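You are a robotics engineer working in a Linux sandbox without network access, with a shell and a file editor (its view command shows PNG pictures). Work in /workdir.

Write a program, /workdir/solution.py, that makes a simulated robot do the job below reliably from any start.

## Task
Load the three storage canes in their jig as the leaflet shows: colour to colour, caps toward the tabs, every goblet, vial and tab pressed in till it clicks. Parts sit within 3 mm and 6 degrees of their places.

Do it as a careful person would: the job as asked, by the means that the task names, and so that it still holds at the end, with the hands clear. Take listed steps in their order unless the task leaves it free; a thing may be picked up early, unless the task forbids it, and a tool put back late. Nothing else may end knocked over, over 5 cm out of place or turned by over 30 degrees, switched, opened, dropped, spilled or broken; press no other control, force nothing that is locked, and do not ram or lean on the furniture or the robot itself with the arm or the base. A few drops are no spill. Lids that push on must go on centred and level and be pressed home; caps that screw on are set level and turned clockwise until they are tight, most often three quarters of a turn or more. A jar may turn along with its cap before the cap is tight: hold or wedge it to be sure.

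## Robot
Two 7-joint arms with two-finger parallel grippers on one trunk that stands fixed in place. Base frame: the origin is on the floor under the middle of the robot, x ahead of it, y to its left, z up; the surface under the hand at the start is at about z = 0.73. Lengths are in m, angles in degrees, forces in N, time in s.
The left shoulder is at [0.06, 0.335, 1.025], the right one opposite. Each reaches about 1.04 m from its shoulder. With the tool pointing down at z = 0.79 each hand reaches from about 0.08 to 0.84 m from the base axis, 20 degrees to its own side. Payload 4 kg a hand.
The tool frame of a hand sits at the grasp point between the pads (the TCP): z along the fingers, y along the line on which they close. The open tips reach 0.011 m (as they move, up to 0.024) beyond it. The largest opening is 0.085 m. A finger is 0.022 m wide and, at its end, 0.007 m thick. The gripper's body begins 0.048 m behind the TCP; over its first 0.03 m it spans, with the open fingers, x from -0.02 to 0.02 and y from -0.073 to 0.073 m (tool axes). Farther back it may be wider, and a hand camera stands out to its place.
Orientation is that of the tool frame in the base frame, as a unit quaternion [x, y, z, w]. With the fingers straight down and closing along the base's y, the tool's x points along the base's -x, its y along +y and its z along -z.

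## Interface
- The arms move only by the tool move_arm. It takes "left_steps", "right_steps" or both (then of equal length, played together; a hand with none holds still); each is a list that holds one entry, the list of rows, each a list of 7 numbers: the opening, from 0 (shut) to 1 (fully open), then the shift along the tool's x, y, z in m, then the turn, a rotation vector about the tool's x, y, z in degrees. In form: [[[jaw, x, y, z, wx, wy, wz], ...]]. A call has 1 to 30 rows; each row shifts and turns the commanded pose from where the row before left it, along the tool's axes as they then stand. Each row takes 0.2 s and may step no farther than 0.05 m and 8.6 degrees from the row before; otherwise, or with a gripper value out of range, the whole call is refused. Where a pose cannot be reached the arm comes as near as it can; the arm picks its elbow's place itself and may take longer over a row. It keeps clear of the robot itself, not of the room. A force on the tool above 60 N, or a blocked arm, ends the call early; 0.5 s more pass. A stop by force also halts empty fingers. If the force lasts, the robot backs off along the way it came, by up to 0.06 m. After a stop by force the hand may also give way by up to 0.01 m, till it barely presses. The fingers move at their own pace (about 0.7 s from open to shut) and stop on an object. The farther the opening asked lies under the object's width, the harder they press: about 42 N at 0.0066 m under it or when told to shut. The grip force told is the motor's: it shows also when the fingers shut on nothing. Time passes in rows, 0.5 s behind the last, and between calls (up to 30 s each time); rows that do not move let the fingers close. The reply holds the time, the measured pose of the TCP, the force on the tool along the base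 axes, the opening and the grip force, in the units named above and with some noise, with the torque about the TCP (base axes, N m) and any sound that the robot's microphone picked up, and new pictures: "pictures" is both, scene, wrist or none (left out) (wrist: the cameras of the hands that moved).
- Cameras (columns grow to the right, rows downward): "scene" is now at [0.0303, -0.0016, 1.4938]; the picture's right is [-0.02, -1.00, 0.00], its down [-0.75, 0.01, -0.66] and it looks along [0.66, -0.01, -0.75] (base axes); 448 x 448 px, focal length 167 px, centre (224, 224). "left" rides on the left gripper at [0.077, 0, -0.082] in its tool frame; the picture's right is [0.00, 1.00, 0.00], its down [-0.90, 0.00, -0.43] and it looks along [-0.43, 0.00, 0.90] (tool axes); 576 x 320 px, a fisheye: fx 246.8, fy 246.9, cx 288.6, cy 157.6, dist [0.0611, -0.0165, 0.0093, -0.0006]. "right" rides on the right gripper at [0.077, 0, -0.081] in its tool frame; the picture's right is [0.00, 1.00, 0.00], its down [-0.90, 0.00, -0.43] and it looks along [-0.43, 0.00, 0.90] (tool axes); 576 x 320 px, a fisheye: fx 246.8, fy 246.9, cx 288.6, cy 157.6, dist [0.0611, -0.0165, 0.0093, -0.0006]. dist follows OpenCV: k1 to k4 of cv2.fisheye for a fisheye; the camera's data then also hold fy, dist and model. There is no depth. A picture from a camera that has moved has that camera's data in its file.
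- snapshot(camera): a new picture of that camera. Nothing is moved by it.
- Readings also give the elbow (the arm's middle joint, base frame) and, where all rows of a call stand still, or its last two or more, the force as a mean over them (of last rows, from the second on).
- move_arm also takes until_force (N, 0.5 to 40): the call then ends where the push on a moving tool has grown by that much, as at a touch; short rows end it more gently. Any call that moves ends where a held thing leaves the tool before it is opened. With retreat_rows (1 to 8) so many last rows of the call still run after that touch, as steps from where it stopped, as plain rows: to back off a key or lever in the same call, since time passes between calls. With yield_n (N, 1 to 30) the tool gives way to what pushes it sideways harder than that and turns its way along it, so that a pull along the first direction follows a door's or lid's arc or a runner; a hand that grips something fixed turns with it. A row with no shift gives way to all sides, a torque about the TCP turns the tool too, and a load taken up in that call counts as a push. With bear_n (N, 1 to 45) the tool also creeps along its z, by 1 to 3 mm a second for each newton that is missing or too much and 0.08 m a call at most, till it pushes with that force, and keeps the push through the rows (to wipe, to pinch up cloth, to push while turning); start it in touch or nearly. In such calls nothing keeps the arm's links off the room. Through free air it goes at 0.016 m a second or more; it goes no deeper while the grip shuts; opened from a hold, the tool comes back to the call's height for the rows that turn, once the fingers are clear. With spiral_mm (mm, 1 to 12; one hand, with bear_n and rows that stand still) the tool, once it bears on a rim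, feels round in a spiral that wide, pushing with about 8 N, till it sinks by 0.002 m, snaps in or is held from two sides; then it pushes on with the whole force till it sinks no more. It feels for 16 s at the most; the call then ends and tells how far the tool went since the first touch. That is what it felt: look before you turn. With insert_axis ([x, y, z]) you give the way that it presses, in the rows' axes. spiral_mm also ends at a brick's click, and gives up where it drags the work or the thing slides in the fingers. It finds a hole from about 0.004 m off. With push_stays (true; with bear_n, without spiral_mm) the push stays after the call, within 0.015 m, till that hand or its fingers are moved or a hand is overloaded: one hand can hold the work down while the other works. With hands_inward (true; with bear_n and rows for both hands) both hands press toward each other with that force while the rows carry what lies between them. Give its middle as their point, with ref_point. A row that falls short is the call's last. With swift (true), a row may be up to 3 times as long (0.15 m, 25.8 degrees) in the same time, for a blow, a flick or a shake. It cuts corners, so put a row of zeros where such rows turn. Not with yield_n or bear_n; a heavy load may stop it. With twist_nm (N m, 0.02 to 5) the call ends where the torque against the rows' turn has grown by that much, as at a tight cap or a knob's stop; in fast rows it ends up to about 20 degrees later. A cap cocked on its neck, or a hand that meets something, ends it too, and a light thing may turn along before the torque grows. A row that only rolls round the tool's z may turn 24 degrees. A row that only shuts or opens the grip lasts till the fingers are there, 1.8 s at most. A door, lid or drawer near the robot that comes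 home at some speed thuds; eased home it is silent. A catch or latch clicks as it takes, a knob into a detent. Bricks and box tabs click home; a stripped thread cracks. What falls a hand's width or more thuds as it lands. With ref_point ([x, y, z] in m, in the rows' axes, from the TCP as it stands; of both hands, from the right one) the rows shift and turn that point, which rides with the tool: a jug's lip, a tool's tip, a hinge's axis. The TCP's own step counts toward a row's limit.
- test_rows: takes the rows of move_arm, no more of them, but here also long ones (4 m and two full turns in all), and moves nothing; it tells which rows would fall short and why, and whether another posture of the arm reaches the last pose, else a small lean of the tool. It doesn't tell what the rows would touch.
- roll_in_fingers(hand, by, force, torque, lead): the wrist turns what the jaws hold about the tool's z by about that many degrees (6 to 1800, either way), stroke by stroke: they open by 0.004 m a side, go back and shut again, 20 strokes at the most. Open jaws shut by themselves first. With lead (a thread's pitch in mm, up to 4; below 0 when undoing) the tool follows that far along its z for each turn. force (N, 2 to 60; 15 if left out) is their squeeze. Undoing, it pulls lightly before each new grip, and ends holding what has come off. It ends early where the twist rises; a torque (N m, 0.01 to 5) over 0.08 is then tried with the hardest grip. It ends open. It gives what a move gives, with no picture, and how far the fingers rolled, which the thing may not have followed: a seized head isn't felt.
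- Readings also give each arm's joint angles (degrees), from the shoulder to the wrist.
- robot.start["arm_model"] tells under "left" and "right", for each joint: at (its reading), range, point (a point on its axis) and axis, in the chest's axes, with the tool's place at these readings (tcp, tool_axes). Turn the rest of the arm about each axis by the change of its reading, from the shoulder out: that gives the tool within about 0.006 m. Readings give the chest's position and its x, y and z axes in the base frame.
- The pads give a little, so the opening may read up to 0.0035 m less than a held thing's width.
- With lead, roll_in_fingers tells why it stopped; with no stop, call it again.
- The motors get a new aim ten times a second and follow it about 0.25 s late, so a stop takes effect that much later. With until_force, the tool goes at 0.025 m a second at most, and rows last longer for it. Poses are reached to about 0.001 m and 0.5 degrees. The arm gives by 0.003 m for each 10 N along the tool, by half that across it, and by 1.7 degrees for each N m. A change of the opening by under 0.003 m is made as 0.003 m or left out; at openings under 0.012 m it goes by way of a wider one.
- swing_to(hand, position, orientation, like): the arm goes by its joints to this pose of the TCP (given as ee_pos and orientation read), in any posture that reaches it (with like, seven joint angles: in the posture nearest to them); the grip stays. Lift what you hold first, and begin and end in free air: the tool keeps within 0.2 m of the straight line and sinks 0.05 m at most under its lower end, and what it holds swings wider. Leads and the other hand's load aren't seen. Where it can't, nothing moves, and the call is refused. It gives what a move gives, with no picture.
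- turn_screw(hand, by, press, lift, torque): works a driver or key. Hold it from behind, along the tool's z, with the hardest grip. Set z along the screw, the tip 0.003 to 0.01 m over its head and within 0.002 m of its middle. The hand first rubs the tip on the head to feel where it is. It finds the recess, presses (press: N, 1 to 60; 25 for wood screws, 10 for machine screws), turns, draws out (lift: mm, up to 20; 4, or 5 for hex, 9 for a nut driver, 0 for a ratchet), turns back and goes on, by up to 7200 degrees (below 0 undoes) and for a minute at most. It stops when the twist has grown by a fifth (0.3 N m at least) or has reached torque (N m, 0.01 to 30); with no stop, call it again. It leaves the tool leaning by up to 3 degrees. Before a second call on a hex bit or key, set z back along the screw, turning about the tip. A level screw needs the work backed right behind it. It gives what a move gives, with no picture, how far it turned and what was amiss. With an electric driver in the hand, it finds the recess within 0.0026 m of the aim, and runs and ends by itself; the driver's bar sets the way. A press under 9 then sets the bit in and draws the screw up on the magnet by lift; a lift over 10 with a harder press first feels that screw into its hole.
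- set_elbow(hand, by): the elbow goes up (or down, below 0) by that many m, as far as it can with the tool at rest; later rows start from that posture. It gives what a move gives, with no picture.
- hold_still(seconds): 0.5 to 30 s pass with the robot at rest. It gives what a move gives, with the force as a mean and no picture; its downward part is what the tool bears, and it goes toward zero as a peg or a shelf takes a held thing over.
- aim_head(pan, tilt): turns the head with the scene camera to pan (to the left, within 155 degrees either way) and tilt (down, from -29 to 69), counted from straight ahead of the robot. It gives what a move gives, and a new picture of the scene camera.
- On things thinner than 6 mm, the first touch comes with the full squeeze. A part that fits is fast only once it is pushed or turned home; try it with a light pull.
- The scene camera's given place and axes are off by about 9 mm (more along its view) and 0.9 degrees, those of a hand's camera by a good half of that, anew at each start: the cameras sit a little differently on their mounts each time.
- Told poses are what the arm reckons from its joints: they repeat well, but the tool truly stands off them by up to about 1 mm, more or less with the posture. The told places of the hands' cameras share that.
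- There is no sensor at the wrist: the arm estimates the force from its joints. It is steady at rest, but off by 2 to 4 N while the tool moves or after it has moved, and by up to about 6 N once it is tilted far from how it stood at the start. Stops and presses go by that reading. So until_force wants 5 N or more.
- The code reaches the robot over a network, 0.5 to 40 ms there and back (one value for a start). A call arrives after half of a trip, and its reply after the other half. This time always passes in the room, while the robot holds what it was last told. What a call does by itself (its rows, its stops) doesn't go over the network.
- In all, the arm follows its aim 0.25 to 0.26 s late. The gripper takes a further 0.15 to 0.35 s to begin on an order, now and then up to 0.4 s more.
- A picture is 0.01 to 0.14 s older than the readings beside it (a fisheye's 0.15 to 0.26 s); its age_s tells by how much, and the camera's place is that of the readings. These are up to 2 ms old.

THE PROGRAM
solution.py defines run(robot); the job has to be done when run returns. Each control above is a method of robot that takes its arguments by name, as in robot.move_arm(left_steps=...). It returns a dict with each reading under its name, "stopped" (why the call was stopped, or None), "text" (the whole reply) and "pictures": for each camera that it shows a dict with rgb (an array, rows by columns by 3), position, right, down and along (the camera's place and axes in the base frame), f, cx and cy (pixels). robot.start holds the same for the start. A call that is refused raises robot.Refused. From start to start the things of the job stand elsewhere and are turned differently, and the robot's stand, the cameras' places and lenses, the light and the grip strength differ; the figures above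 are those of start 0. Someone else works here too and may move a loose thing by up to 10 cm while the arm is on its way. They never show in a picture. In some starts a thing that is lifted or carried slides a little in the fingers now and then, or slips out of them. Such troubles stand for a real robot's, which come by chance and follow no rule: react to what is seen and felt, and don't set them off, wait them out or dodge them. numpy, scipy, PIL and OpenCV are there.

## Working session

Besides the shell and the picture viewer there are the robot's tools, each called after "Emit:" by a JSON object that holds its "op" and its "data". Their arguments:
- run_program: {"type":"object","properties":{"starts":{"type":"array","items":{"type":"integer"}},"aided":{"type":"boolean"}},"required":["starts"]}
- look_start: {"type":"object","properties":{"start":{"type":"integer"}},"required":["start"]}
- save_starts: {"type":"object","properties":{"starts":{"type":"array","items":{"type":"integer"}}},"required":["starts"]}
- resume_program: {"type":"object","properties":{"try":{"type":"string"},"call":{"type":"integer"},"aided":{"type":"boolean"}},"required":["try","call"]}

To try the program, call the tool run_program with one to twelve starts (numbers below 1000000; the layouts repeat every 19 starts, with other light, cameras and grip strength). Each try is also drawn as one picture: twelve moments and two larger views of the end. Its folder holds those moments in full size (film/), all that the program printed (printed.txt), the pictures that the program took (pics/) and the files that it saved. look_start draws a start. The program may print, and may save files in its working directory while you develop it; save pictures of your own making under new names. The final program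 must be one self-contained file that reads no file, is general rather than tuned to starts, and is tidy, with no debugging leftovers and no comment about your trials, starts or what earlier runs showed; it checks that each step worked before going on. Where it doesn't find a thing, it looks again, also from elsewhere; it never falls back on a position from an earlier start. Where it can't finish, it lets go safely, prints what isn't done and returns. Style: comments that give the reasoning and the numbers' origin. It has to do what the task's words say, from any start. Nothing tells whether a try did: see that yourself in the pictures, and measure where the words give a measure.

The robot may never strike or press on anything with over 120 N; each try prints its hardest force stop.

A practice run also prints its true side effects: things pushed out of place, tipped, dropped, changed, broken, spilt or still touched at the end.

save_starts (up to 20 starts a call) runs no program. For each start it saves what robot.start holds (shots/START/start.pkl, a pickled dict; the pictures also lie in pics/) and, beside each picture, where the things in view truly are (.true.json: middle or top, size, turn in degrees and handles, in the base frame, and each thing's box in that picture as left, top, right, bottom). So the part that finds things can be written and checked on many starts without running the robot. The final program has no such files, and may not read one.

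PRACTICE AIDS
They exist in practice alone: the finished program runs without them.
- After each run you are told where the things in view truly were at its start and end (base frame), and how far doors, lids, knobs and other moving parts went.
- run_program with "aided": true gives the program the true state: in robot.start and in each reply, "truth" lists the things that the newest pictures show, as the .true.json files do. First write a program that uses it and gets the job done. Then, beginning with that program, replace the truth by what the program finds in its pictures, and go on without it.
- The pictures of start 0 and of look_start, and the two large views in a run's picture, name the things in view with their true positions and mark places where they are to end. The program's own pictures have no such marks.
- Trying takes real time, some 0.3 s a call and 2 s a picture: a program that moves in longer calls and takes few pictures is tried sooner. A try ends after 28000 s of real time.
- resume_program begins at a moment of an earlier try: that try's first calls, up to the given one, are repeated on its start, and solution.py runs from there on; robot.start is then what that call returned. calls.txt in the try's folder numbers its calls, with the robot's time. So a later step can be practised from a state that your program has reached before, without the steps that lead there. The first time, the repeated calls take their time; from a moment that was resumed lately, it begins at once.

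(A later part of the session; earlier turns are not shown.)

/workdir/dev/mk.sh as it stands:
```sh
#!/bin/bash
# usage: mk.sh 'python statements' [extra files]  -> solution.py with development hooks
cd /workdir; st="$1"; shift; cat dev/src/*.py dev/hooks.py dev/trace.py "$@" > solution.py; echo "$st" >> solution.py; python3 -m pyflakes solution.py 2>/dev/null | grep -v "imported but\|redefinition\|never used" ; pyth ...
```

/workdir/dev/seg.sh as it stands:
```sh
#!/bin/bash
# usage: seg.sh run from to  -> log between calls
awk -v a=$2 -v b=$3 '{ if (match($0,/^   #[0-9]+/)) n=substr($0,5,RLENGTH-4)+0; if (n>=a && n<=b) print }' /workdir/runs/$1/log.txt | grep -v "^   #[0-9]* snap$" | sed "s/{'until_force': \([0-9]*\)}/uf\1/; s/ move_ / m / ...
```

```bash
cd /workdir && sleep 60; tail -n2 tmp/a.txt; tail -n1 tmp/b.txt; dev/mk.sh ''
```

```text
7 44s *bg:Rb4.8/7>0° *gv:Rb6.4/10>10°/w46 rv:Rs6.9/20>9° rv:Rs3.5/4>10° bv:Rs5.3/10>0°/5s rt:Rb7.2/20>54°/7s bt:Rb7.2/20>54°/7s gt:Rb6.8/30>45°/6s
8 88s rv:Lb6.2/w47/6s rv:Rs5.1/11s bv:Lb6.4/w46/7s bv:Lb8.9/29>30° rt:Rb9.4/7s rt:Rb6.8/30>45°/14s bt:Rb9.4/8s bt:Rb6.8/30>45°/14s gt:Rb6.8/30>45°/7s
18 84s *gv:Rb6.9/w47 bc:Rb6.9/21>54°/w10/8s rv:Ls2.8/10>0° bv:Ls3.1/10>0° bv:NONE bv:Rb6.7/19>20°/w48 gv:Ls3.1/10>6° rt:Rb10.5/10>10° rt:Rb6.8/30>45°/13s bt:Rb12.8/20>20° bt:Rb6.8/30>45°/13s gt:Rb9.4/7s gt:Rb6.8/30>45°/14s
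```

Emit:
{"op": "run_program", "data": {"starts": [23,37]}}

```text
start 23: the program ran to its end; ended at 2376 s after 1634 calls; force stops 0; side effects: none; picture: runs/014_start23/film.png
truly, at the start (base frame, m): red storage cane middle [0.76, -0.15, 0.748], turned -90.0 degrees; blue storage cane middle [0.68, -0.15, 0.748], turned -90.0 degrees; green storage cane middle [0.644, -0.132, 0.74], turned -90.0 degrees; red straw goblet middle [0.758, -0.41, 0.736], turned 23.0 degrees; red practice vial middle [0.391, 0.005, 0.736], turned -169.0 degrees; red practice vial middle [0.475, -0.24, 0.743], turned -5.0 degrees; red practice vial middle [0.671, 0.06, 0.74], turned -49.0 degrees; red cane tab middle [0.458, -0.194, 0.736], turned -106.0 degrees; blue straw goblet middle [0.303, -0.348, 0.736], turned -90.0 degrees; blue practice vial middle [0.528, -0.129, 0.744], turned -91.0 degrees; blue practice vial middle [0.771, 0.148, 0.736], turned -83.0 degrees; blue practice vial middle [0.426, 0.052, 0.736], turned 6.0 degrees; blue cane tab middle [0.682, -0.35, 0.736], turned -85.0 degrees; green straw goblet middle [0.306, -0.189, 0.736], turned -50.0 degrees; green practice vial middle [0.73, 0.075, 0.736], turned -114.0 degrees; green practice vial middle [0.54, -0.022, 0.744], turned -84.0 degrees
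truly, at the end (base frame, m): red storage cane middle [0.511, -0.151, 0.754], turned -90.0 degrees; blue storage cane middle [0.557, -0.15, 0.754], turned -90.0 degrees; green storage cane middle [0.603, -0.151, 0.754], turned -90.0 degrees; red straw goblet middle [0.511, -0.063, 0.756], turned -91.0 degrees; red practice vial middle [0.511, -0.193, 0.756], turned -90.0 degrees; red practice vial middle [0.511, -0.245, 0.756], turned -90.0 degrees; red practice vial middle [0.511, -0.141, 0.756], turned -90.0 degrees; red cane tab middle [0.511, -0.282, 0.759], turned 90.0 degrees; blue straw goblet middle [0.557, -0.062, 0.756], turned -90.0 degrees; blue practice vial middle [0.557, -0.244, 0.756], turned -90.0 degrees; blue practice vial middle [0.557, -0.14, 0.756], turned -90.0 degrees; blue practice vial middle [0.557, -0.192, 0.756], turned -90.0 degrees; blue cane tab middle [0.557, -0.281, 0.759], turned 89.0 degrees; green straw goblet middle [0.603, -0.063, 0.756], turned -90.0 degrees; green practice vial middle [0.603, -0.193, 0.756], turned -90.0 degrees; green practice vial middle [0.603, -0.245, 0.756], turned -90.0 degrees
solution.py:2117: UserWarning: Gimbal lock detected. Setting third angle to zero since it is not possible to uniquely determine all angles.
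  if before: log('>>', name, before(self, *a, **k))
Not done: the blue cane at 0 mm along its rail.
Not done: the green cane at 0 mm along its rail.

start 37: the program ran to its end; ended at 2060 s after 1461 calls; force stops 0; side effects: none; picture: runs/014_start37/film.png
truly, at the start (base frame, m): red storage cane middle [0.81, -0.05, 0.748], turned -90.0 degrees; blue storage cane middle [0.699, -0.091, 0.738], turned 92.0 degrees; green storage cane middle [0.77, -0.05, 0.748], turned -90.0 degrees; red straw goblet middle [0.416, -0.119, 0.736], turned -16.0 degrees; red practice vial middle [0.51, 0.05, 0.736], turned 79.0 degrees; red practice vial middle [0.702, 0.133, 0.736], turned -24.0 degrees; red practice vial middle [0.771, 0.216, 0.736], turned 70.0 degrees; red cane tab middle [0.78, -0.366, 0.736], turned 173.0 degrees; blue straw goblet middle [0.449, -0.284, 0.736], turned -62.0 degrees; blue practice vial middle [0.628, 0.136, 0.736], turned -155.0 degrees; blue practice vial middle [0.894, 0.205, 0.736], turned -68.0 degrees; blue practice vial middle [0.79, 0.37, 0.736], turned 70.0 degrees; blue cane tab middle [0.645, -0.232, 0.736], turned 16.0 degrees; green straw goblet middle [0.664, -0.389, 0.74], turned -111.0 degrees; green practice vial middle [0.786, 0.138, 0.736], turned 104.0 degrees; green practice vial middle [0.624, 0.32, 0.736], turned -1.0 degrees
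truly, at the end (base frame, m): red storage cane middle [0.561, -0.051, 0.754], turned -90.0 degrees; blue storage cane middle [0.607, -0.05, 0.754], turned -90.0 degrees; green storage cane middle [0.653, -0.051, 0.754], turned -90.0 degrees; red straw goblet middle [0.561, 0.037, 0.756], turned -90.0 degrees; red practice vial middle [0.561, -0.145, 0.756], turned -90.0 degrees; red practice vial middle [0.561, -0.093, 0.756], turned -90.0 degrees; red practice vial middle [0.561, -0.041, 0.756], turned -90.0 degrees; red cane tab middle [0.561, -0.182, 0.759], turned 90.0 degrees; blue straw goblet middle [0.607, 0.038, 0.756], turned -90.0 degrees; blue practice vial middle [0.628, 0.136, 0.736], turned -155.0 degrees; blue practice vial middle [0.607, -0.04, 0.756], turned -90.0 degrees; blue cane tab middle [0.607, -0.181, 0.759], turned 90.0 degrees; green straw goblet middle [0.653, 0.037, 0.756], turned -90.0 degrees; green practice vial middle [0.653, -0.093, 0.757], turned -89.0 degrees; green practice vial middle [0.653, -0.041, 0.756], turned -90.0 degrees; green practice vial middle [0.653, -0.145, 0.756], turned -90.0 degrees
solution.py:2117: UserWarning: Gimbal lock detected. Setting third angle to zero since it is not possible to uniquely determine all angles.
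  if before: log('>>', name, before(self, *a, **k))
Not done: the green cane at 0 mm along its rail.
Not done: the blue vial at 41 mm along its rail.
Not done: the blue vial at 93 mm along its rail.
```

```bash
cd /workdir; for r in 014_start23 014_start37; do echo $r; grep -E "=====|TROUBLE|END|landed|refused|<< best|<< drag" runs/$r/log.txt | cut -c1-150 | sed 's/ (.*cpu)//; s/>> handle ===========/==/; s/ tool .*//' | awk '{printf "%s%s", (/^==/ ? "\n" : " | "), $0}' | sed 's/<< best //g; s/  */ /g; s/ypr \[[^]]*\]//g' | cut -c1-330; done
```

```text
014_start23

== red vial [ 475.5 -239.5 744.2]  seat None call 71 | left bench cost 4.9 grasp 0.2 w12.4 open24.4 slant 8>10 | left bench cost 4.7 grasp 0.2 w12.4 open24.4 slant 9>10
== blue vial [ 528.3 -128.6 745. ]  seat None call 96 | left bench cost 5.5 grasp 1.1 w46.0 open58.0 slant 0>0 | left bench cost 5.1 grasp 1.1 w46.0 open58.0 slant 0>0
== green vial [540.3 -21.2 744.6]  seat None call 121 | None | right bench cost 10.7 grasp 6.3 w47.0 open55.0 slant 0>0 | << drag 3.6 right [542. -37.4 774.9]  -> [540.5 -22.5 774.9]  | >> drag TROUBLE
== green vial [538.9 -6.5 744.7]  seat None call 138 | right bench cost 5.2 grasp 1.1 w47.0 open59.0 slant 0>0 | right bench cost 5.2 grasp 1.1 w47.0 open59.0 slant 0>0
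== green cane [ 640. -131.5 734.5]  seat 0 call 163 | right SEAT cost 2.3 grasp 0.9 w10.0 open22.0 slant 7>20 | right SEAT cost 1.7 grasp 0.6 w10.0 open22.0 slant 16>10 | landed 0.0
== red cane [ 760.6 -149.7 742. ]  seat 0 call 204 | right SEAT cost 1.5 grasp 0.5 w10.0 open22.0 slant 7>10 | right SEAT cost 1.6 grasp 1.2 w10.0 open22.0 slant 7>10 | landed 0.6
== blue cane [ 680.5 -149.9 741.8]  seat 0 call 246 | right SEAT cost 0.5 grasp 0.4 w10.0 open22.0 slant 0>0 | right SEAT cost 0.5 grasp 0.4 w10.0 open22.0 slant 1>0 | landed -0.0
== green goblet [ 306.7 -189.5 736.3]  seat -87.7 call 288 | right SEAT cost 0.5 grasp 0.0 w12.4 open24.4 slant 0>0 | right SEAT cost 0.5 grasp 0.0 w12.4 open24.4 slant 0>0 | landed 1.1 | >> press_home TROUBLE
== blue goblet [ 302.9 -347.9 735.7]  seat -87.7 call 337 | left SEAT cost 1.5 grasp 0.2 w12.4 open24.4 slant 8>10 | refused swing_to it found no way there; nothing moved | refused swing_to it found no way there; nothing moved | refused swing_to it found no way there; nothing moved | left SEAT cost 0.7 grasp 0.2 w12.4 open24.4 s
== red goblet [ 758.3 -409.6 736.5]  seat -87.7 call 375 | right SEAT cost 2.1 grasp 0.2 w12.4 open24.4 slant 9>10 | right SEAT cost 1.3 grasp 0.2 w12.4 open24.4 slant 10>10 | landed 1.4
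== red vial [670.5 60.7 739.9]  seat -11 call 413 | left SEAT cost 0.9 grasp 0.1 w12.4 open24.4 slant 0>0 | left SEAT cost 0.2 grasp 0.1 w12.4 open24.4 slant 0>0 | landed 2.1
== red vial [391.7 4.8 736.2]  seat 41 call 450 | left SEAT cost 0.9 grasp 0.1 w12.4 open24.4 slant 0>0 | left SEAT cost 0.5 grasp 0.1 w12.4 open24.4 slant 0>0 | landed 1.4
== red vial [417.1 -89.8 736.2]  seat 93 call 492 | left SEAT cost 0.8 grasp 0.3 w12.4 open24.4 slant 10>10 | left SEAT cost 0.8 grasp 0.3 w12.4 open24.4 slant 10>10 | landed 1.8
== blue vial [769.8 148.8 736.5]  seat -11 call 531 | left SEAT cost 1.2 grasp 1.0 w12.4 open24.4 slant 10>0 | left SEAT cost 1.3 grasp 1.2 w12.4 open24.4 slant 10>0 | landed 1.1
== blue vial [425.5 52. 736.4]  seat 41 call 572 | left SEAT cost 1.0 grasp 0.1 w12.4 open24.4 slant 0>7 | left SEAT cost 0.5 grasp 0.1 w12.4 open24.4 slant 1>7 | landed 1.6
== blue vial [336.4 -90.6 736.2]  seat 93 call 608 | right SEAT cost 1.1 grasp 0.1 w12.4 open24.4 slant 0>0 | right SEAT cost 0.1 grasp 0.1 w12.4 open24.4 slant 0>0 | landed 1.7
== green vial [560.6 220.1 736.1]  seat -11 call 648 | left SEAT cost 2.6 grasp 0.3 w12.4 open24.4 slant 0>7 | left SEAT cost 1.6 grasp 0.2 w12.4 open24.4 slant 0>7 | landed 2.7
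== green vial [729.6 75.1 735.5]  seat 41 call 690 | left SEAT cost 3.2 grasp 2.1 w12.4 open17.4 slant 10>14 | left SEAT cost 1.9 grasp 1.0 w12.4 open24.4 slant 10>14 | landed 1.2
== green vial [296.9 10.1 736.2]  seat 93 call 728 | right SEAT cost 1.1 grasp 0.1 w12.4 open24.4 slant 0>0 | right SEAT cost 0.2 grasp 0.1 w12.4 open24.4 slant 0>0 | << pick TROUBLE
== green vial [297. 10.1 737.1]  seat 93 call 745 | right SEAT cost 0.9 grasp 0.3 w12.4 open24.4 slant 9>9 | right SEAT cost 0.4 grasp 0.1 w12.4 open24.4 slant 0>0 | landed 2.2
== red tab [ 458. -194.9 736.4]  seat 131.2 call 793 | right bench cost 9.1 grasp 1.4 w16.0 open28.0 slant 28>49 | right bench cost 9.8 grasp 0.0 w17.0 open29.0 slant 4>4
== red tab [416.9 -30.8 736. ]  seat 131.2 call 818 | right bench cost 6.7 grasp 1.2 w16.0 open28.0 slant 30>45 | right bench cost 6.5 grasp 0.4 w16.0 open28.0 slant 17>54
== red tab [417.2 -89.8 738.5]  seat 131.2 call 845 | right SEAT cost 0.7 grasp 0.4 w16.0 open28.0 slant 0>0 | right SEAT cost 0.7 grasp 0.1 w16.0 open28.0 slant 10>10 | landed 1.3
== blue tab [ 682.2 -349.5 735.7]  seat 131.2 call 883 | right bench cost 7.2 grasp 1.6 w16.0 open28.0 slant 25>45 | right bench cost 7.3 grasp 1.6 w16.0 open28.0 slant 28>45
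== blue tab [417.2 -30.2 738.5]  seat 131.2 call 910 | right SEAT cost 0.7 grasp 0.4 w16.0 open28.0 slant 0>0 | right SEAT cost 0.8 grasp 0.1 w16.0 open28.0 slant 9>10 | landed 8.0 | landed 1.6
== green tab [ 572.5 -516. 736.2]  seat 131.2 call 961 | right bench cost 7.2 grasp 0.8 w16.0 open24.0 slant 15>55 | right bench cost 7.1 grasp 0.7 w16.0 open28.0 slant 16>55
== green tab [417.2 -89.7 738.5]  seat 131.2 call 989 | right SEAT cost 0.7 grasp 0.4 w16.0 open28.0 slant 0>0 | right SEAT cost 0.7 grasp 0.1 w16.0 open28.0 slant 10>10 | landed 7.3 | landed 7.6 | landed 0.7 | << sits TROUBLE Seat(kind='cane', colour=1, x=0, z=0) | << sits TROUBLE Seat(kind='cane', colour=1, x=0, z=0)
== blue cane [ 557.2 -150.1 748. ]  seat 0 call 1086 | right SEAT cost 1.8 grasp 1.1 w16.4 open28.4 slant 0>0 | None | << drag None
== blue cane [ 551.1 -149.5 747.4]  seat 0 call 1095 | None | None | << drag None
== blue cane [ 563.9 -149.1 744.8]  seat 0 call 1104 | None | None | << drag None
== blue cane [ 550.9 -146.1 744.7]  seat 0 call 1113 | None | None | << drag None
== blue cane [ 563.3 -144.7 743.5]  seat 0 call 1122 | None | None | << drag None
== blue cane [ 563.7 -143.9 743.6]  seat 0 call 1131 | None | None | << drag None
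== blue cane [ 551.2 -136.7 743.6]  seat 0 call 1140 | None | None | << drag None
== blue cane [ 563.5 -137.5 743.2]  seat 0 call 1149 | None | None | << drag None
== blue cane [ 563.6 -139.5 739.9]  seat 0 call 1158 | None | None | << drag None
== blue cane [ 551.2 -139.2 741.1]  seat 0 call 1167 | None | None | << drag None
== blue cane [ 551.3 -138.4 742. ]  seat 0 call 1176 | None | None | << drag None | << sits TROUBLE Seat(kind='cane', colour=2, x=0, z=0) | << sits TROUBLE Seat(kind='cane', colour=2, x=0, z=0)
== blue cane [ 563.9 -140.2 742.8]  seat None call 1221 | None | None | << drag None
== blue cane [ 563.7 -140.7 740.6]  seat None call 1230 | None | None | << drag None
== blue cane [ 550.7 -140.2 740.7]  seat None call 1239 | None | >> search TROUBLE blue cane | >> survey TROUBLE
== blue cane [ 563.9 -143.6 745. ]  seat None call 1330 | None | None | << drag None
== blue cane [ 550.9 -143.8 744.8]  seat None call 1340 | None | None | << drag None
== blue cane [ 550.6 -144.6 744.5]  seat None call 1349 | None | None | << drag None
== blue cane [ 550.6 -144.5 741.6]  seat None call 1358 | None | None | << drag None
== blue cane [ 550.4 -144.5 741.6]  seat None call 1367 | None | None | << drag None
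== blue cane [ 550.7 -144.5 741.1]  seat None call 1376 | None | None | << drag None
== blue cane [ 550.4 -144.5 741.6]  seat None call 1385 | None | None | << drag None
== blue cane [ 550.5 -144.5 742. ]  seat None call 1394 | None | None | << drag None
== blue cane [ 550.4 -144.2 741.8]  seat None call 1403 | None | None | << drag None
== green cane [ 594.3 -141.9 757.4]  seat 0 call 1412 | right bench cost 9.1 grasp 2.8 w10.0 open22.0 slant 13>45 | >> search TROUBLE green cane | >> survey TROUBLE
== green cane [ 597. -146.1 748.7]  seat 0 call 1503 | None | None | << drag None
== green cane [ 597.2 -145.1 744.3]  seat 0 call 1513 | None | None | << drag None
== green cane [ 597.2 -145.1 744.3]  seat 0 call 1522 | None | None | << drag None
== green cane [ 597.2 -145.3 744.3]  seat 0 call 1531 | None | None | << drag None
== green cane [ 597.2 -148.6 743.2]  seat 0 call 1540 | None | None | << drag None
== green cane [ 597.3 -146.5 743.8]  seat 0 call 1549 | None | None | << drag None
== green cane [ 597.4 -145.6 742.7]  seat 0 call 1558 | None | None | << drag None
== green cane [ 597.1 -144.9 744.4]  seat 0 call 1567 | None | None | << drag None
== green cane [ 597.2 -144.4 744.3]  seat 0 call 1576 | None | None | << drag None
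== green cane [ 597.1 -145. 744.4]  seat 0 call 1585 | None | None | << drag None | << sits TROUBLE Seat(kind='goblet', colour=2, x=-87.7, z=8.2) | END calls 1631 pictures 375 real 2229 cpu 550
014_start37

== green vial [632.7 1.4 744.2]  seat None call 71 | left bench cost 7.2 grasp 2.2 w47.0 open59.0 slant 0>0 | left bench cost 6.9 grasp 2.2 w47.0 open59.0 slant 0>0 | >> put_aside TROUBLE | >> lose TROUBLE | >> search TROUBLE green vial
== red cane [810.8 -48.6 742.4]  seat 0 call 104 | right SEAT cost 3.2 grasp 1.1 w10.0 open22.0 slant 15>20 | right SEAT cost 2.4 grasp 1.1 w10.0 open22.0 slant 19>20 | landed -0.5
== green cane [770.3 -49.5 741.9]  seat 0 call 146 | right SEAT cost 2.2 grasp 1.9 w10.0 open22.0 slant 7>10 | right SEAT cost 0.9 grasp 0.6 w10.0 open22.0 slant 10>10 | landed 4.1 | landed 2.3
== blue cane [706.8 -89.4 738.5]  seat 0 call 198 | right bench cost 6.1 grasp 0.9 w10.0 open22.0 slant 20>54 | right bench cost 6.2 grasp 0.9 w10.0 open22.0 slant 20>54 | refused swing_to it found no way there; nothing moved | refused swing_to it found no way there; nothing moved | refused swing_to it found no way there; nothin
== blue cane [706.7 -89.5 738.2]  seat 0 call 229 | right bench cost 6.3 grasp 0.9 w10.0 open22.0 slant 19>54 | right bench cost 6.2 grasp 0.9 w10.0 open22.0 slant 20>54 | >> put_aside TROUBLE | >> lose TROUBLE | >> search TROUBLE blue cane
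== blue cane [632.9 -95.2 749.5]  seat 0 call 263 | right SEAT cost 1.1 grasp 0.5 w10.0 open22.0 slant 1>0 | right SEAT cost 1.0 grasp 0.5 w10.0 open22.0 slant 0>0 | landed -0.5
== red goblet [ 416.9 -118.7 735.4]  seat -87.7 call 304 | right SEAT cost 0.4 grasp 0.0 w12.4 open24.4 slant 0>0 | right SEAT cost 0.4 grasp 0.0 w12.4 open24.4 slant 0>0 | landed 1.6 | >> press_home TROUBLE
== blue goblet [ 450.8 -284.6 734.4]  seat -87.7 call 353 | right SEAT cost 0.7 grasp 0.0 w12.4 open24.4 slant 1>0 | right SEAT cost 0.4 grasp 0.0 w12.4 open24.4 slant 0>0 | landed 1.3 | >> press_home TROUBLE
== green goblet [ 665.9 -388.3 740.6]  seat -87.7 call 400 | right SEAT cost 1.9 grasp 0.1 w12.4 open24.4 slant 0>0 | right SEAT cost 1.8 grasp 0.1 w12.4 open24.4 slant 0>0 | landed 2.6
== red vial [771.5 217.2 736.3]  seat -11 call 435 | left SEAT cost 3.2 grasp 1.4 w12.4 open20.4 slant 10>0 | left SEAT cost 1.8 grasp 1.2 w12.4 open20.4 slant 10>0 | landed 0.9
== red vial [701.8 134.4 736.8]  seat 41 call 472 | left SEAT cost 0.7 grasp 0.3 w12.4 open20.4 slant 0>0 | left SEAT cost 0.5 grasp 0.3 w12.4 open24.4 slant 0>0 | landed 1.7
== red vial [510.4 50.6 737. ]  seat 93 call 512 | left SEAT cost 2.7 grasp 1.6 w12.4 open20.4 slant 0>0 | left SEAT cost 2.2 grasp 1.2 w12.4 open20.4 slant 0>0 | landed 1.6
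== blue vial [789.2 371.4 736. ]  seat -11 call 551 | left SEAT cost 3.6 grasp 1.4 w12.4 open20.4 slant 10>0 | left SEAT cost 2.1 grasp 1.0 w12.4 open24.4 slant 10>0 | landed 2.0
== blue vial [893.5 206.8 736.1]  seat 41 call 593 | None | None | << drag None
== blue vial [893.5 206.5 736.9]  seat 41 call 602 | None | None | << drag None
== blue vial [893.8 206.6 735.8]  seat 41 call 611 | None | None | << drag None
== blue vial [893.5 206.5 736.9]  seat 41 call 620 | None | None | << drag None
== blue vial [893.6 206.5 736.6]  seat 41 call 629 | None | None | << drag None
== blue vial [893.4 206.5 736.8]  seat 41 call 638 | None | left bench cost 14.5 grasp 8.9 w12.4 open17.6 slant 51>50 | << drag None | >> put_aside TROUBLE
== blue vial [893.1 206.9 736.2]  seat 41 call 664 | None | left bench cost 13.0 grasp 7.4 w12.4 open20.4 slant 41>41 | << drag None | >> put_aside TROUBLE
== blue vial [892.4 206.4 736.2]  seat 41 call 690 | None | None | << drag None
== blue vial [892.1 205.2 737.4]  seat 41 call 699 | None | None | << drag None
== blue vial [892.2 205.3 737.2]  seat 41 call 708 | None | None | << drag None
== blue vial [892.4 205.3 736.9]  seat 41 call 717 | None | None | << drag None
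== blue vial [892.2 205.2 737.1]  seat 41 call 726 | None | None | << drag None
== blue vial [892.2 205.3 736.8]  seat 93 call 735 | None | left bench cost 14.7 grasp 9.0 w12.4 open17.6 slant 51>50 | << drag None | >> put_aside TROUBLE
== blue vial [892.2 205.7 736.2]  seat 93 call 761 | None | None | << drag None
== blue vial [891.5 204.1 737.6]  seat 93 call 770 | None | None | << drag None
== blue vial [891.7 204.2 736.9]  seat 93 call 779 | None | None | << drag None
== blue vial [891.6 204.3 736.8]  seat 93 call 788 | None | None | << drag None
== blue vial [891.5 204. 737.6]  seat 93 call 797 | None | None | << drag None
== blue vial [891.9 204.2 736.8]  seat 93 call 806 | None | None | << drag None
== blue vial [891.5 204.2 737.2]  seat 93 call 815 | None | None | << drag None
== blue vial [891.8 204.4 736.6]  seat 93 call 824 | None | None | << drag None
== blue vial [891.6 204.2 737.1]  seat 93 call 833 | None | None | << drag None
== blue vial [891.8 204.2 736.5]  seat 93 call 842 | None | None | << drag None
== blue vial [891.5 204.2 737.3]  seat 93 call 851 | None | None | << drag None
== green vial [623.9 321.3 736.6]  seat -11 call 860 | left SEAT cost 0.9 grasp 0.2 w12.4 open24.4 slant 0>7 | left SEAT cost 0.6 grasp 0.2 w12.4 open24.4 slant 0>7 | landed 1.6
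== green vial [786.9 138.9 736. ]  seat 41 call 902 | left SEAT cost 2.2 grasp 1.3 w12.4 open20.4 slant 10>7 | left SEAT cost 2.2 grasp 1.1 w12.4 open24.4 slant 10>7 | refused swing_to it found no way there; nothing moved | landed 1.7
== green vial [502.6 -21.9 736. ]  seat 93 call 942 | right SEAT cost 1.4 grasp 0.1 w12.4 open24.4 slant 0>0 | right SEAT cost 0.6 grasp 0.1 w12.4 open24.4 slant 0>0 | landed 1.6
== blue tab [ 646.4 -231.6 735.1]  seat 131.2 call 982 | right bench cost 14.6 grasp 4.5 w16.0 open21.0 slant 33>33 | right bench cost 14.5 grasp 4.9 w16.0 open24.0 slant 19>19
== blue tab [447.4 -29.4 736. ]  seat 131.2 call 1009 | right bench cost 6.7 grasp 0.7 w16.0 open28.0 slant 19>54 | right bench cost 7.5 grasp 1.8 w16.0 open28.0 slant 19>54
== blue tab [408.3 -69.5 738.5]  seat 131.2 call 1036 | right SEAT cost 0.3 grasp 0.0 w16.0 open28.0 slant 0>0 | right SEAT cost 0.2 grasp 0.0 w16.0 open28.0 slant 0>0 | landed 7.6 | landed 7.9 | landed 1.1
== green tab [ 744.9 -306. 736.9]  seat 131.2 call 1097 | right bench cost 9.8 grasp 0.0 w16.0 open28.0 slant 3>3 | right bench cost 9.4 grasp 0.0 w16.0 open28.0 slant 3>3
== green tab [448.1 -29.1 736. ]  seat 131.2 call 1123 | right bench cost 6.4 grasp 0.7 w16.0 open28.0 slant 19>54 | right bench cost 6.6 grasp 0.9 w16.0 open28.0 slant 17>54
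== green tab [407.9 -69.4 738.5]  seat 131.2 call 1150 | right SEAT cost 0.6 grasp 0.1 w16.0 open28.0 slant 10>9 | right SEAT cost 0.5 grasp 0.1 w16.0 open28.0 slant 9>9 | landed 1.0
== red tab [ 780.6 -365.8 734.6]  seat 131.2 call 1189 | right bench cost 10.4 grasp 0.4 w16.0 open28.0 slant 5>5 | right bench cost 10.0 grasp 0.0 w16.0 open28.0 slant 7>7
== red tab [448.5 -29. 736. ]  seat 131.2 call 1215 | right bench cost 6.5 grasp 0.7 w16.0 open28.0 slant 20>54 | right bench cost 7.5 grasp 1.8 w16.0 open28.0 slant 19>54
== red tab [407.7 -69.7 738.5]  seat 131.2 call 1242 | right SEAT cost 0.6 grasp 0.1 w16.0 open28.0 slant 10>9 | right SEAT cost 0.5 grasp 0.1 w16.0 open28.0 slant 9>9 | landed 1.9 | << sits TROUBLE Seat(kind='cane', colour=0, x=0, z=0) | << sits TROUBLE Seat(kind='cane', colour=2, x=0, z=0) | << sits TROUBLE Seat(kind='cane', c
== green cane [653.9 -49. 748. ]  seat 0 call 1318 | right SEAT cost 1.8 grasp 1.1 w16.4 open28.4 slant 0>0 | None | << drag None
== green cane [647.4 -50.1 748.7]  seat 0 call 1327 | None | None | << drag None
== green cane [660.1 -52.1 745.9]  seat 0 call 1336 | None | None | << drag None
== green cane [660.3 -52.7 746.6]  seat 0 call 1345 | None | None | << drag None
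== green cane [647.3 -53.4 747.7]  seat 0 call 1354 | None | None | << drag None
== green cane [660.7 -56.4 749.2]  seat 0 call 1363 | None | None | << drag None
== green cane [660.5 -59.1 746.3]  seat 0 call 1372 | None | None | << drag None
== green cane [660.4 -57.4 746.1]  seat 0 call 1381 | None | None | << drag None
== green cane [647.1 -57. 748.7]  seat 0 call 1390 | None | None | << drag None
== green cane [647.3 -61.5 748.6]  seat 0 call 1399 | None | None | << drag None
== green cane [660.4 -61.3 746.4]  seat 0 call 1408 | None | None | << drag None | << sits TROUBLE Seat(kind='cane', colour=0, x=0, z=0) | << sits TROUBLE Seat(kind='tab', colour=1, x=131.2, z=10.5) | END calls 1454 pictures 310 real 1920 cpu 388
```

View /workdir/runs/014_start37/film.png

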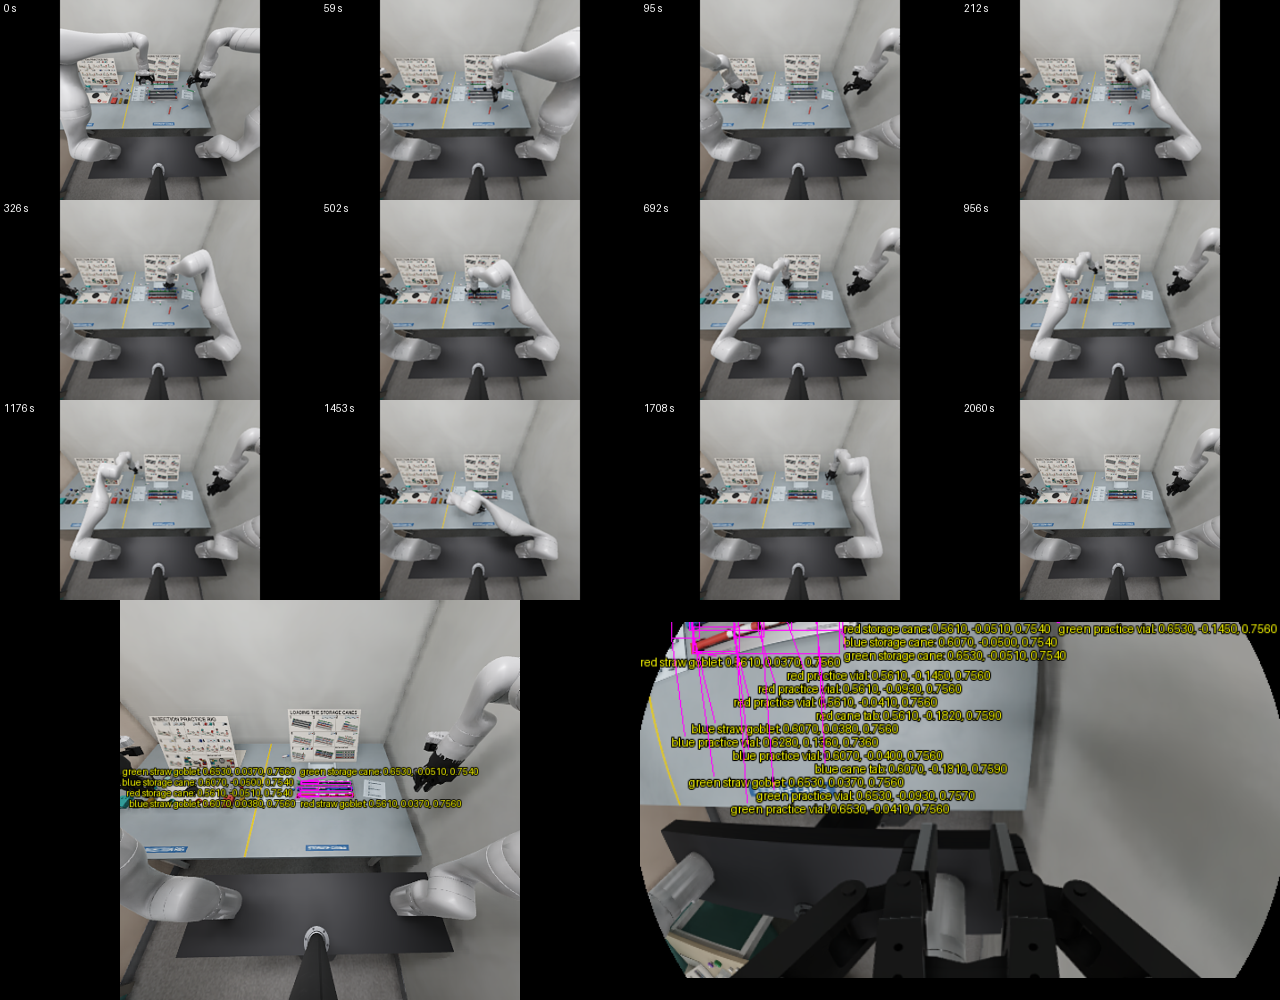

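```bash
cd /workdir && for r in 014_start23 014_start37; do awk '/handle ====/{p=/tab/} p&&/^(held|seat|landed|last look|>> handle)/' runs/$r/log.txt | cut -c1-120 | sed 's/  */ /g'; done
```

```text
>> handle =========== red tab [ 458. -194.9 736.4] ypr [-178. 80.8 -161.8] seat 131.2 call 793
last look 0.80 [-0.09 -0.33 -0.11] rot [-0.03 0. -0.02]
>> handle =========== red tab [416.9 -30.8 736. ] ypr [-89.8 90. 0. ] seat 131.2 call 818
last look 0.53 [-0.13 0.33 0.14] rot [-0. -0.21 0.13]
>> handle =========== red tab [417.2 -89.8 738.5] ypr [-90.2 -0. 0. ] seat 131.2 call 845
last look 0.63 [-0.24 -0.39 -0.11] rot [ 0.04 -0.21 -0.26]
held 0.47 [0.79 0.17 0.25] rot [-0.03 -0.03 0.07]
held 0.51 [0.77 0.19 0.22] rot [-0.05 0. 0.06]
seat 0.66 [-0.35 0.05 0.65] rot [ 0.16 0.12 -0.02]
seat 0.51 [-0.35 -0.05 0.66] rot [ 0.16 0.12 -0.02]
landed 1.3
>> handle =========== blue tab [ 682.2 -349.5 735.7] ypr [ 53.1 83.4 -43.9] seat 131.2 call 883
last look 0.75 [-0.68 0.18 -0.45] rot [ 0.12 0.05 -0.2 ]
>> handle =========== blue tab [417.2 -30.2 738.5] ypr [-89.8 -0. 0. ] seat 131.2 call 910
last look 0.48 [-1.19 0.13 -0.56] rot [ 0.15 0.1 -0.08]
held 0.44 [ 0.46 -0. -0.27] rot [-0.01 0.15 0.01]
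held 0.44 [ 0.38 -0. -0.22] rot [-0. 0.13 0.01]
seat 0.37 [-0.29 0.15 0.47] rot [ 0.01 0.13 -0.03]
seat 0.53 [-0.22 0.49 0.56] rot [ 0.01 0.13 -0.06]
landed 8.0
held 0.45 [ 0.17 -0. -0.22] rot [-0.01 0.11 0.01]
held 0.44 [ 0.15 -0. -0.24] rot [-0.01 0.12 0.02]
seat 0.37 [-0.14 0.18 0.65] rot [ 0.05 0.25 -0.05]
seat 0.55 [-0.1 0.43 0.66] rot [ 0.05 0.25 -0.05]
landed 1.6
>> handle =========== green tab [ 572.5 -516. 736.2] ypr [ 68.1 84.2 -33. ] seat 131.2 call 961
last look 0.54 [0.1 0.3 0.09] rot [ 0.01 -0.23 -0.35]
>> handle =========== green tab [417.2 -89.7 738.5] ypr [-90. -0. -0.] seat 131.2 call 989
last look 0.65 [-0.63 -0.8 -0.46] rot [-0.51 -0.31 0.15]
held 0.47 [-0.28 -0. 0.05] rot [ 0.02 -0.1 -0.03]
held 0.48 [-0.24 0.03 0.04] rot [ 0.01 -0.06 -0. ]
seat 0.62 [-0.09 0.02 1.33] rot [-0.21 0.18 -0.05]
seat 0.40 [-0.09 -0.01 1.26] rot [-0.21 0.18 -0.06]
landed 7.3
held 0.48 [-0.03 -0.04 0.05] rot [-0.01 -0.07 0. ]
held 0.48 [-0.02 -0.06 0.04] rot [ 0. -0.07 -0.02]
seat 0.62 [-0.2 -0.05 1.09] rot [-0.23 0.2 -0.01]
seat 0.45 [-0.2 -0.01 1.05] rot [-0.23 0.2 -0.01]
landed 7.6
held 0.49 [-0.06 0.06 0.02] rot [ 0.05 -0.03 -0.05]
held 0.48 [-0.01 -0.06 -0.02] rot [ 0. -0.01 -0.02]
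seat 0.61 [-0.29 -0.17 1.11] rot [-0.21 0.19 -0.02]
seat 0.37 [-0.29 -0.12 1.11] rot [-0.21 0.19 -0.02]
landed 0.7
>> handle =========== blue tab [ 646.4 -231.6 735.1] ypr [148.1 86.4 31. ] seat 131.2 call 982
last look 0.70 [-0.22 0.01 0.07] rot [0.04 0.01 0.15]
>> handle =========== blue tab [447.4 -29.4 736. ] ypr [-90.3 90. 0. ] seat 131.2 call 1009
last look 0.49 [-0.76 -0.35 -0.29] rot [-0.09 0.16 -0.35]
>> handle =========== blue tab [408.3 -69.5 738.5] ypr [-90.1 -0. -0. ] seat 131.2 call 1036
last look 0.67 [-0.44 0.01 -0.14] rot [0.01 0.01 0.01]
held 0.60 [ 0.35 -0.27 -0. ] rot [-0.01 0.03 -0.08]
held 0.58 [ 0.35 -0.2 -0.03] rot [-0.01 0.05 -0.09]
seat 0.77 [ 0.21 -0.36 0.41] rot [ 0.11 0.14 -0.07]
seat 0.71 [ 0.22 -0.38 0.45] rot [ 0.11 0.14 -0.04]
landed 7.6
held 0.60 [ 0.02 -0.03 -0.03] rot [ 0.02 0.05 -0.05]
held 0.58 [ 0.08 -0.05 -0.07] rot [ 0.01 0.03 -0.05]
seat 0.75 [ 0.13 -0.08 0.24] rot [ 0.1 0.1 -0.03]
seat 0.77 [0.11 0.04 0.31] rot [ 0.1 0.11 -0.01]
landed 7.9
held 0.58 [ 0.02 0.06 -0.04] rot [ 0.03 0.04 -0.04]
held 0.59 [ 0.05 -0.13 -0.02] rot [ 0. 0.01 -0.06]
seat 0.76 [ 0.2 -0.27 0.25] rot [ 0.07 0.13 -0.07]
seat 0.71 [ 0.19 -0.3 0.33] rot [ 0.07 0.14 -0.04]
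landed 1.1
>> handle =========== green tab [ 744.9 -306. 736.9] ypr [-15. 86.3 5.9] seat 131.2 call 1097
last look 0.45 [-1.34 0.03 -0.74] rot [-0.01 0.21 0.1 ]
>> handle =========== green tab [448.1 -29.1 736. ] ypr [-90. 90. 0.] seat 131.2 call 1123
last look 0.45 [ 0.56 -0.51 0.55] rot [-0.13 0.24 -0. ]
>> handle =========== green tab [407.9 -69.4 738.5] ypr [-90.1 -0. 0. ] seat 131.2 call 1150
last look 0.64 [-0.68 -0.23 -0.24] rot [-0.08 0.37 0.18]
held 0.46 [ 0.09 -0.01 -0.16] rot [ 0.01 0.18 -0.01]
held 0.47 [ 0.12 -0.05 -0.19] rot [-0.01 0.21 0. ]
seat 0.71 [ 0.05 -0.46 0.74] rot [-0.19 0.11 0.08]
seat 0.00 [ 0.05 -0.58 0.74] rot [-0.19 0.11 0.08]
landed 1.0
>> handle =========== red tab [ 780.6 -365.8 734.6] ypr [-31.4 84.4 -26.2] seat 131.2 call 1189
last look 0.54 [ 0.07 0.84 -0.19] rot [ 0.11 -0.25 0.01]
>> handle =========== red tab [448.5 -29. 736. ] ypr [-89.8 90. 0. ] seat 131.2 call 1215
last look 0.41 [-0.59 -0.28 0.02] rot [-0.11 0.28 0.04]
>> handle =========== red tab [407.7 -69.7 738.5] ypr [-90.1 -0. 0. ] seat 131.2 call 1242
last look 0.79 [-0.42 0.11 -0.34] rot [-0.21 -0.07 0.31]
held 0.47 [0.36 0.02 0.01] rot [ 0.03 0.06 -0.04]
held 0.60 [ 0.35 -0. 0.03] rot [ 0.01 0.02 -0.02]
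seat 0.81 [-0.3 -0.62 0.31] rot [ 0.17 0.16 -0.04]
seat 0.00 [-0.3 -0.68 0.32] rot [ 0.16 0.16 -0.05]
landed 1.9
```

```bash
cd /workdir && dev/seg.sh 014_start23 310 337 150 | grep -v swing; dev/seg.sh 014_start23 930 961 150 | grep -v swing
```

```text
 #310 m r t454 [625.3 -63.4 803.2] F [-1.33, -0.52, 0.81] w 0.0124 
 #312 m r t455 [579.5 -63.3 803.5] F [1.0, 0.2, 1.2] w 0.0124 
 #313 m r t456 [579.4 -63.2 803. ] F [1.1, 0.28, 1.14] w 0.0124 
held 0.82 [ 0.21 -0.14 -0.29] rot [0.01 0.45 0.12]
held 0.88 [ 0.43 -0.23 -0.64] rot [0.02 0.68 0.04]
seat 0.77 [ 0.2 -0.44 1.12] rot [-0.1 -0.16 0.09]
seat 0.64 [-0.37 -0.19 1.29] rot [-0.1 -0.18 0.08]
 #315 m r t457 [602.7 -63.1 804.7] F [-1.5, -0.1, 0.1] w 0.0124 
 #316 m r t458 [602.2 -62.4 793.8] F [1.0, -1.1, 0.2] w 0.0124 
 #317 m r t460 [602.9 -62.7 780. ] F [-0.1, -0.3, 2.6] w 0.0124 uf7 
landed 1.1
 #318 m r t461 [602.8 -62.8 777.7] F [0.2, -0.84, 3.45] w 0.0124 
 #319 m r t462 [603.2 -62.5 777.4] F [-0.19, -0.29, 5.97] w 0.0124 
 #320 m r t463 [603.5 -62.7 777.3] F [-1.15, -0.35, 9.63] w 0.0124 
 #321 m r t464 [603.6 -62.7 777.3] F [-0.6, -1.1, 5.6] w 0.0124 
 #322 m r t465 [603.1 -62.9 775.8] F [-0.3, -1.25, 4.06] w 0.022 
 #323 m r t467 [603.1 -63.1 796.3] F [0.1, -1.0, -1.2] w 0.022 
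 #324 m r t468 [603.1 -62.6 824.9] F [0.3, -0.5, 0.0] w 0.022 
>> press_home TROUBLE
 #325 m r t469 [603.1 -62.6 824.9] F [0.35, -0.52, 0.02] w 0.0 
 #326 m r t470 [602.7 -61.8 808.3] F [-1.0, -2.2, 1.9] w 0.0 
 #327 m r t472 [602.8 -61.9 789.7] F [0.9, -1.8, 2.5] w 0.0 uf7 
 #328 m r t473 [602.6 -62. 787.8] F [-0.05, -1.4, 2.8] w 0.0 
 #329 m r t474 [603. -61.7 785.8] F [0.09, -0.76, 4.4] w 0.0 
 #330 m r t475 [603.1 -61.7 785.7] F [-0.17, -1.58, 8.19] w 0.0 
 #331 m r t476 [603.2 -61.7 785.6] F [-1.34, -2.21, 11.42] w 0.0 
 #332 m r t477 [603.2 -61.7 785.5] F [-2.62, -2.86, 14.66] w 0.0 
 #333 m r t478 [603.1 -61.7 785.5] F [-2.82, -2.37, 18.36] w 0.0 
 #334 m r t480 [603.1 -61.7 785.5] F [-2.93, -2.86, 21.29] w 0.0 
 #335 m r t481 [603.1 -61.7 785.4] F [-4.38, -3.65, 25.71] w 0.0 ['heard: snap']
 #336 m r t482 [602.6 -60.9 786.1] F [-1.0, -0.1, 10.0] w 0.0 
 #337 m r t483 [602.2 -61.9 824.8] F [1.4, -1.1, -0.6] w 0.0 
>> handle =========== blue goblet [ 302.9 -347.9 735.7] ypr [-90.3 1.2 0.1] seat -87.7 call 337
<< best left SEAT cost 1.5 grasp 0.2 w12.4 open24.4 slant 8>10 tool [ 302.9 -344.2 757. ] ypr [ -90.3 -8.8 -180. ]
 #930 m r t1329 [416.8 -22.9 813.3] F [-0.1, -3.7, 0.8] w 0.0161 
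<< pick ok
 #932 m r t1332 [ 580. -277.2 806.4] F [-0.8, -2.4, 2.7] w 0.0161 
 #933 m r t1333 [ 580. -277.2 806.8] F [-0.82, -2.33, 2.87] w 0.0161 
 #935 m r t1334 [ 534.8 -276.7 807.5] F [1.1, -1.8, 1.7] w 0.0161 
 #936 m r t1335 [ 533.8 -277.3 807.5] F [0.91, -1.43, 1.46] w 0.0161 
held 0.44 [ 0.46 -0. -0.27] rot [-0.01 0.15 0.01]
held 0.44 [ 0.38 -0. -0.22] rot [-0. 0.13 0.01]
seat 0.37 [-0.29 0.15 0.47] rot [ 0.01 0.13 -0.03]
seat 0.53 [-0.22 0.49 0.56] rot [ 0.01 0.13 -0.06]
 #938 m r t1336 [ 558. -277.5 807.6] F [-1.5, -1.9, 1.9] w 0.0161 
 #939 m r t1337 [ 557.2 -276.6 796.6] F [-0.1, -2.9, 2.9] w 0.0161 
 #940 m r t1339 [ 557.8 -276.2 789.9] F [-0.2, -0.8, 3.4] w 0.0161 uf7 ["stopped in row 7 (right hand): the force on the tool changed by as much as wa
landed 8.0
 #941 m r t1340 [ 556.8 -277.2 807.9] F [-0.4, -2.0, 1.8] w 0.0161 
 #942 m r t1341 [ 579.8 -277.2 807. ] F [-2.0, -2.2, 2.5] w 0.0161 
 #943 m r t1342 [ 579.6 -277.4 807.1] F [-2.14, -2.37, 2.63] w 0.0161 
 #945 m r t1343 [ 533.7 -277.3 807.7] F [0.6, -1.8, 2.2] w 0.0161 
 #946 m r t1344 [ 533.8 -277.5 807.3] F [0.21, -1.67, 1.94] w 0.0161 
held 0.45 [ 0.17 -0. -0.22] rot [-0.01 0.11 0.01]
held 0.44 [ 0.15 -0. -0.24] rot [-0.01 0.12 0.02]
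seat 0.37 [-0.14 0.18 0.65] rot [ 0.05 0.25 -0.05]
seat 0.55 [-0.1 0.43 0.66] rot [ 0.05 0.25 -0.05]
 #948 m r t1345 [ 556.7 -277.8 807.9] F [0.0, -1.6, 3.1] w 0.0161 
 #949 m r t1346 [ 556.6 -278.1 797.2] F [-0.7, -1.8, 2.4] w 0.0161 
 #950 m r t1348 [ 557.1 -278. 783.8] F [-1.8, -2.0, 2.7] w 0.0161 uf7 
landed 1.6
 #951 m r t1349 [ 557.3 -277.9 782.4] F [-1.54, -1.5, 4.02] w 0.0161 
 #952 m r t1350 [ 557.5 -277.9 782.4] F [-2.61, -1.66, 8.47] w 0.0161 
 #953 m r t1352 [ 557.5 -277.9 782.3] F [-3.21, -2.1, 13.8] w 0.0161 
 #954 m r t1353 [ 557.7 -277.9 782.2] F [-4.21, -1.31, 17.58] w 0.0161 
 #955 m r t1354 [ 557.7 -277.8 782.2] F [-4.99, -2.74, 22.87] w 0.0161 
 #956 m r t1355 [ 557.7 -277.8 782.1] F [-5.91, -1.9, 26.53] w 0.0161 
 #957 m r t1356 [ 557.4 -277.9 780.8] F [-6.28, -2.35, 30.42] w 0.0161 ['heard: snap']
 #958 m r t1357 [ 557.3 -277.9 781. ] F [-1.8, -0.7, 12.2] w 0.0161 
 #959 m r t1358 [ 557.1 -277.8 780.9] F [-0.4, -0.93, 2.26] w 0.0264 
 #960 m r t1360 [ 556.2 -275.1 795.7] F [0.0, -3.6, -0.1] w 0.0264 
 #961 m r t1361 [ 555.7 -275.5 824.7] F [-0.6, -2.5, 2.2] w 0.0264 
>> handle =========== green tab [ 572.5 -516. 736.2] ypr [ 68.1 84.2 -33. ] seat 131.2 call 961
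<< best right bench cost 7.2 grasp 0.8 w16.0 open24.0 slant 15>55 tool [ 570.1 -509.9 758.2] ypr [100.2 15.1 176.7] (2s cpu)
```

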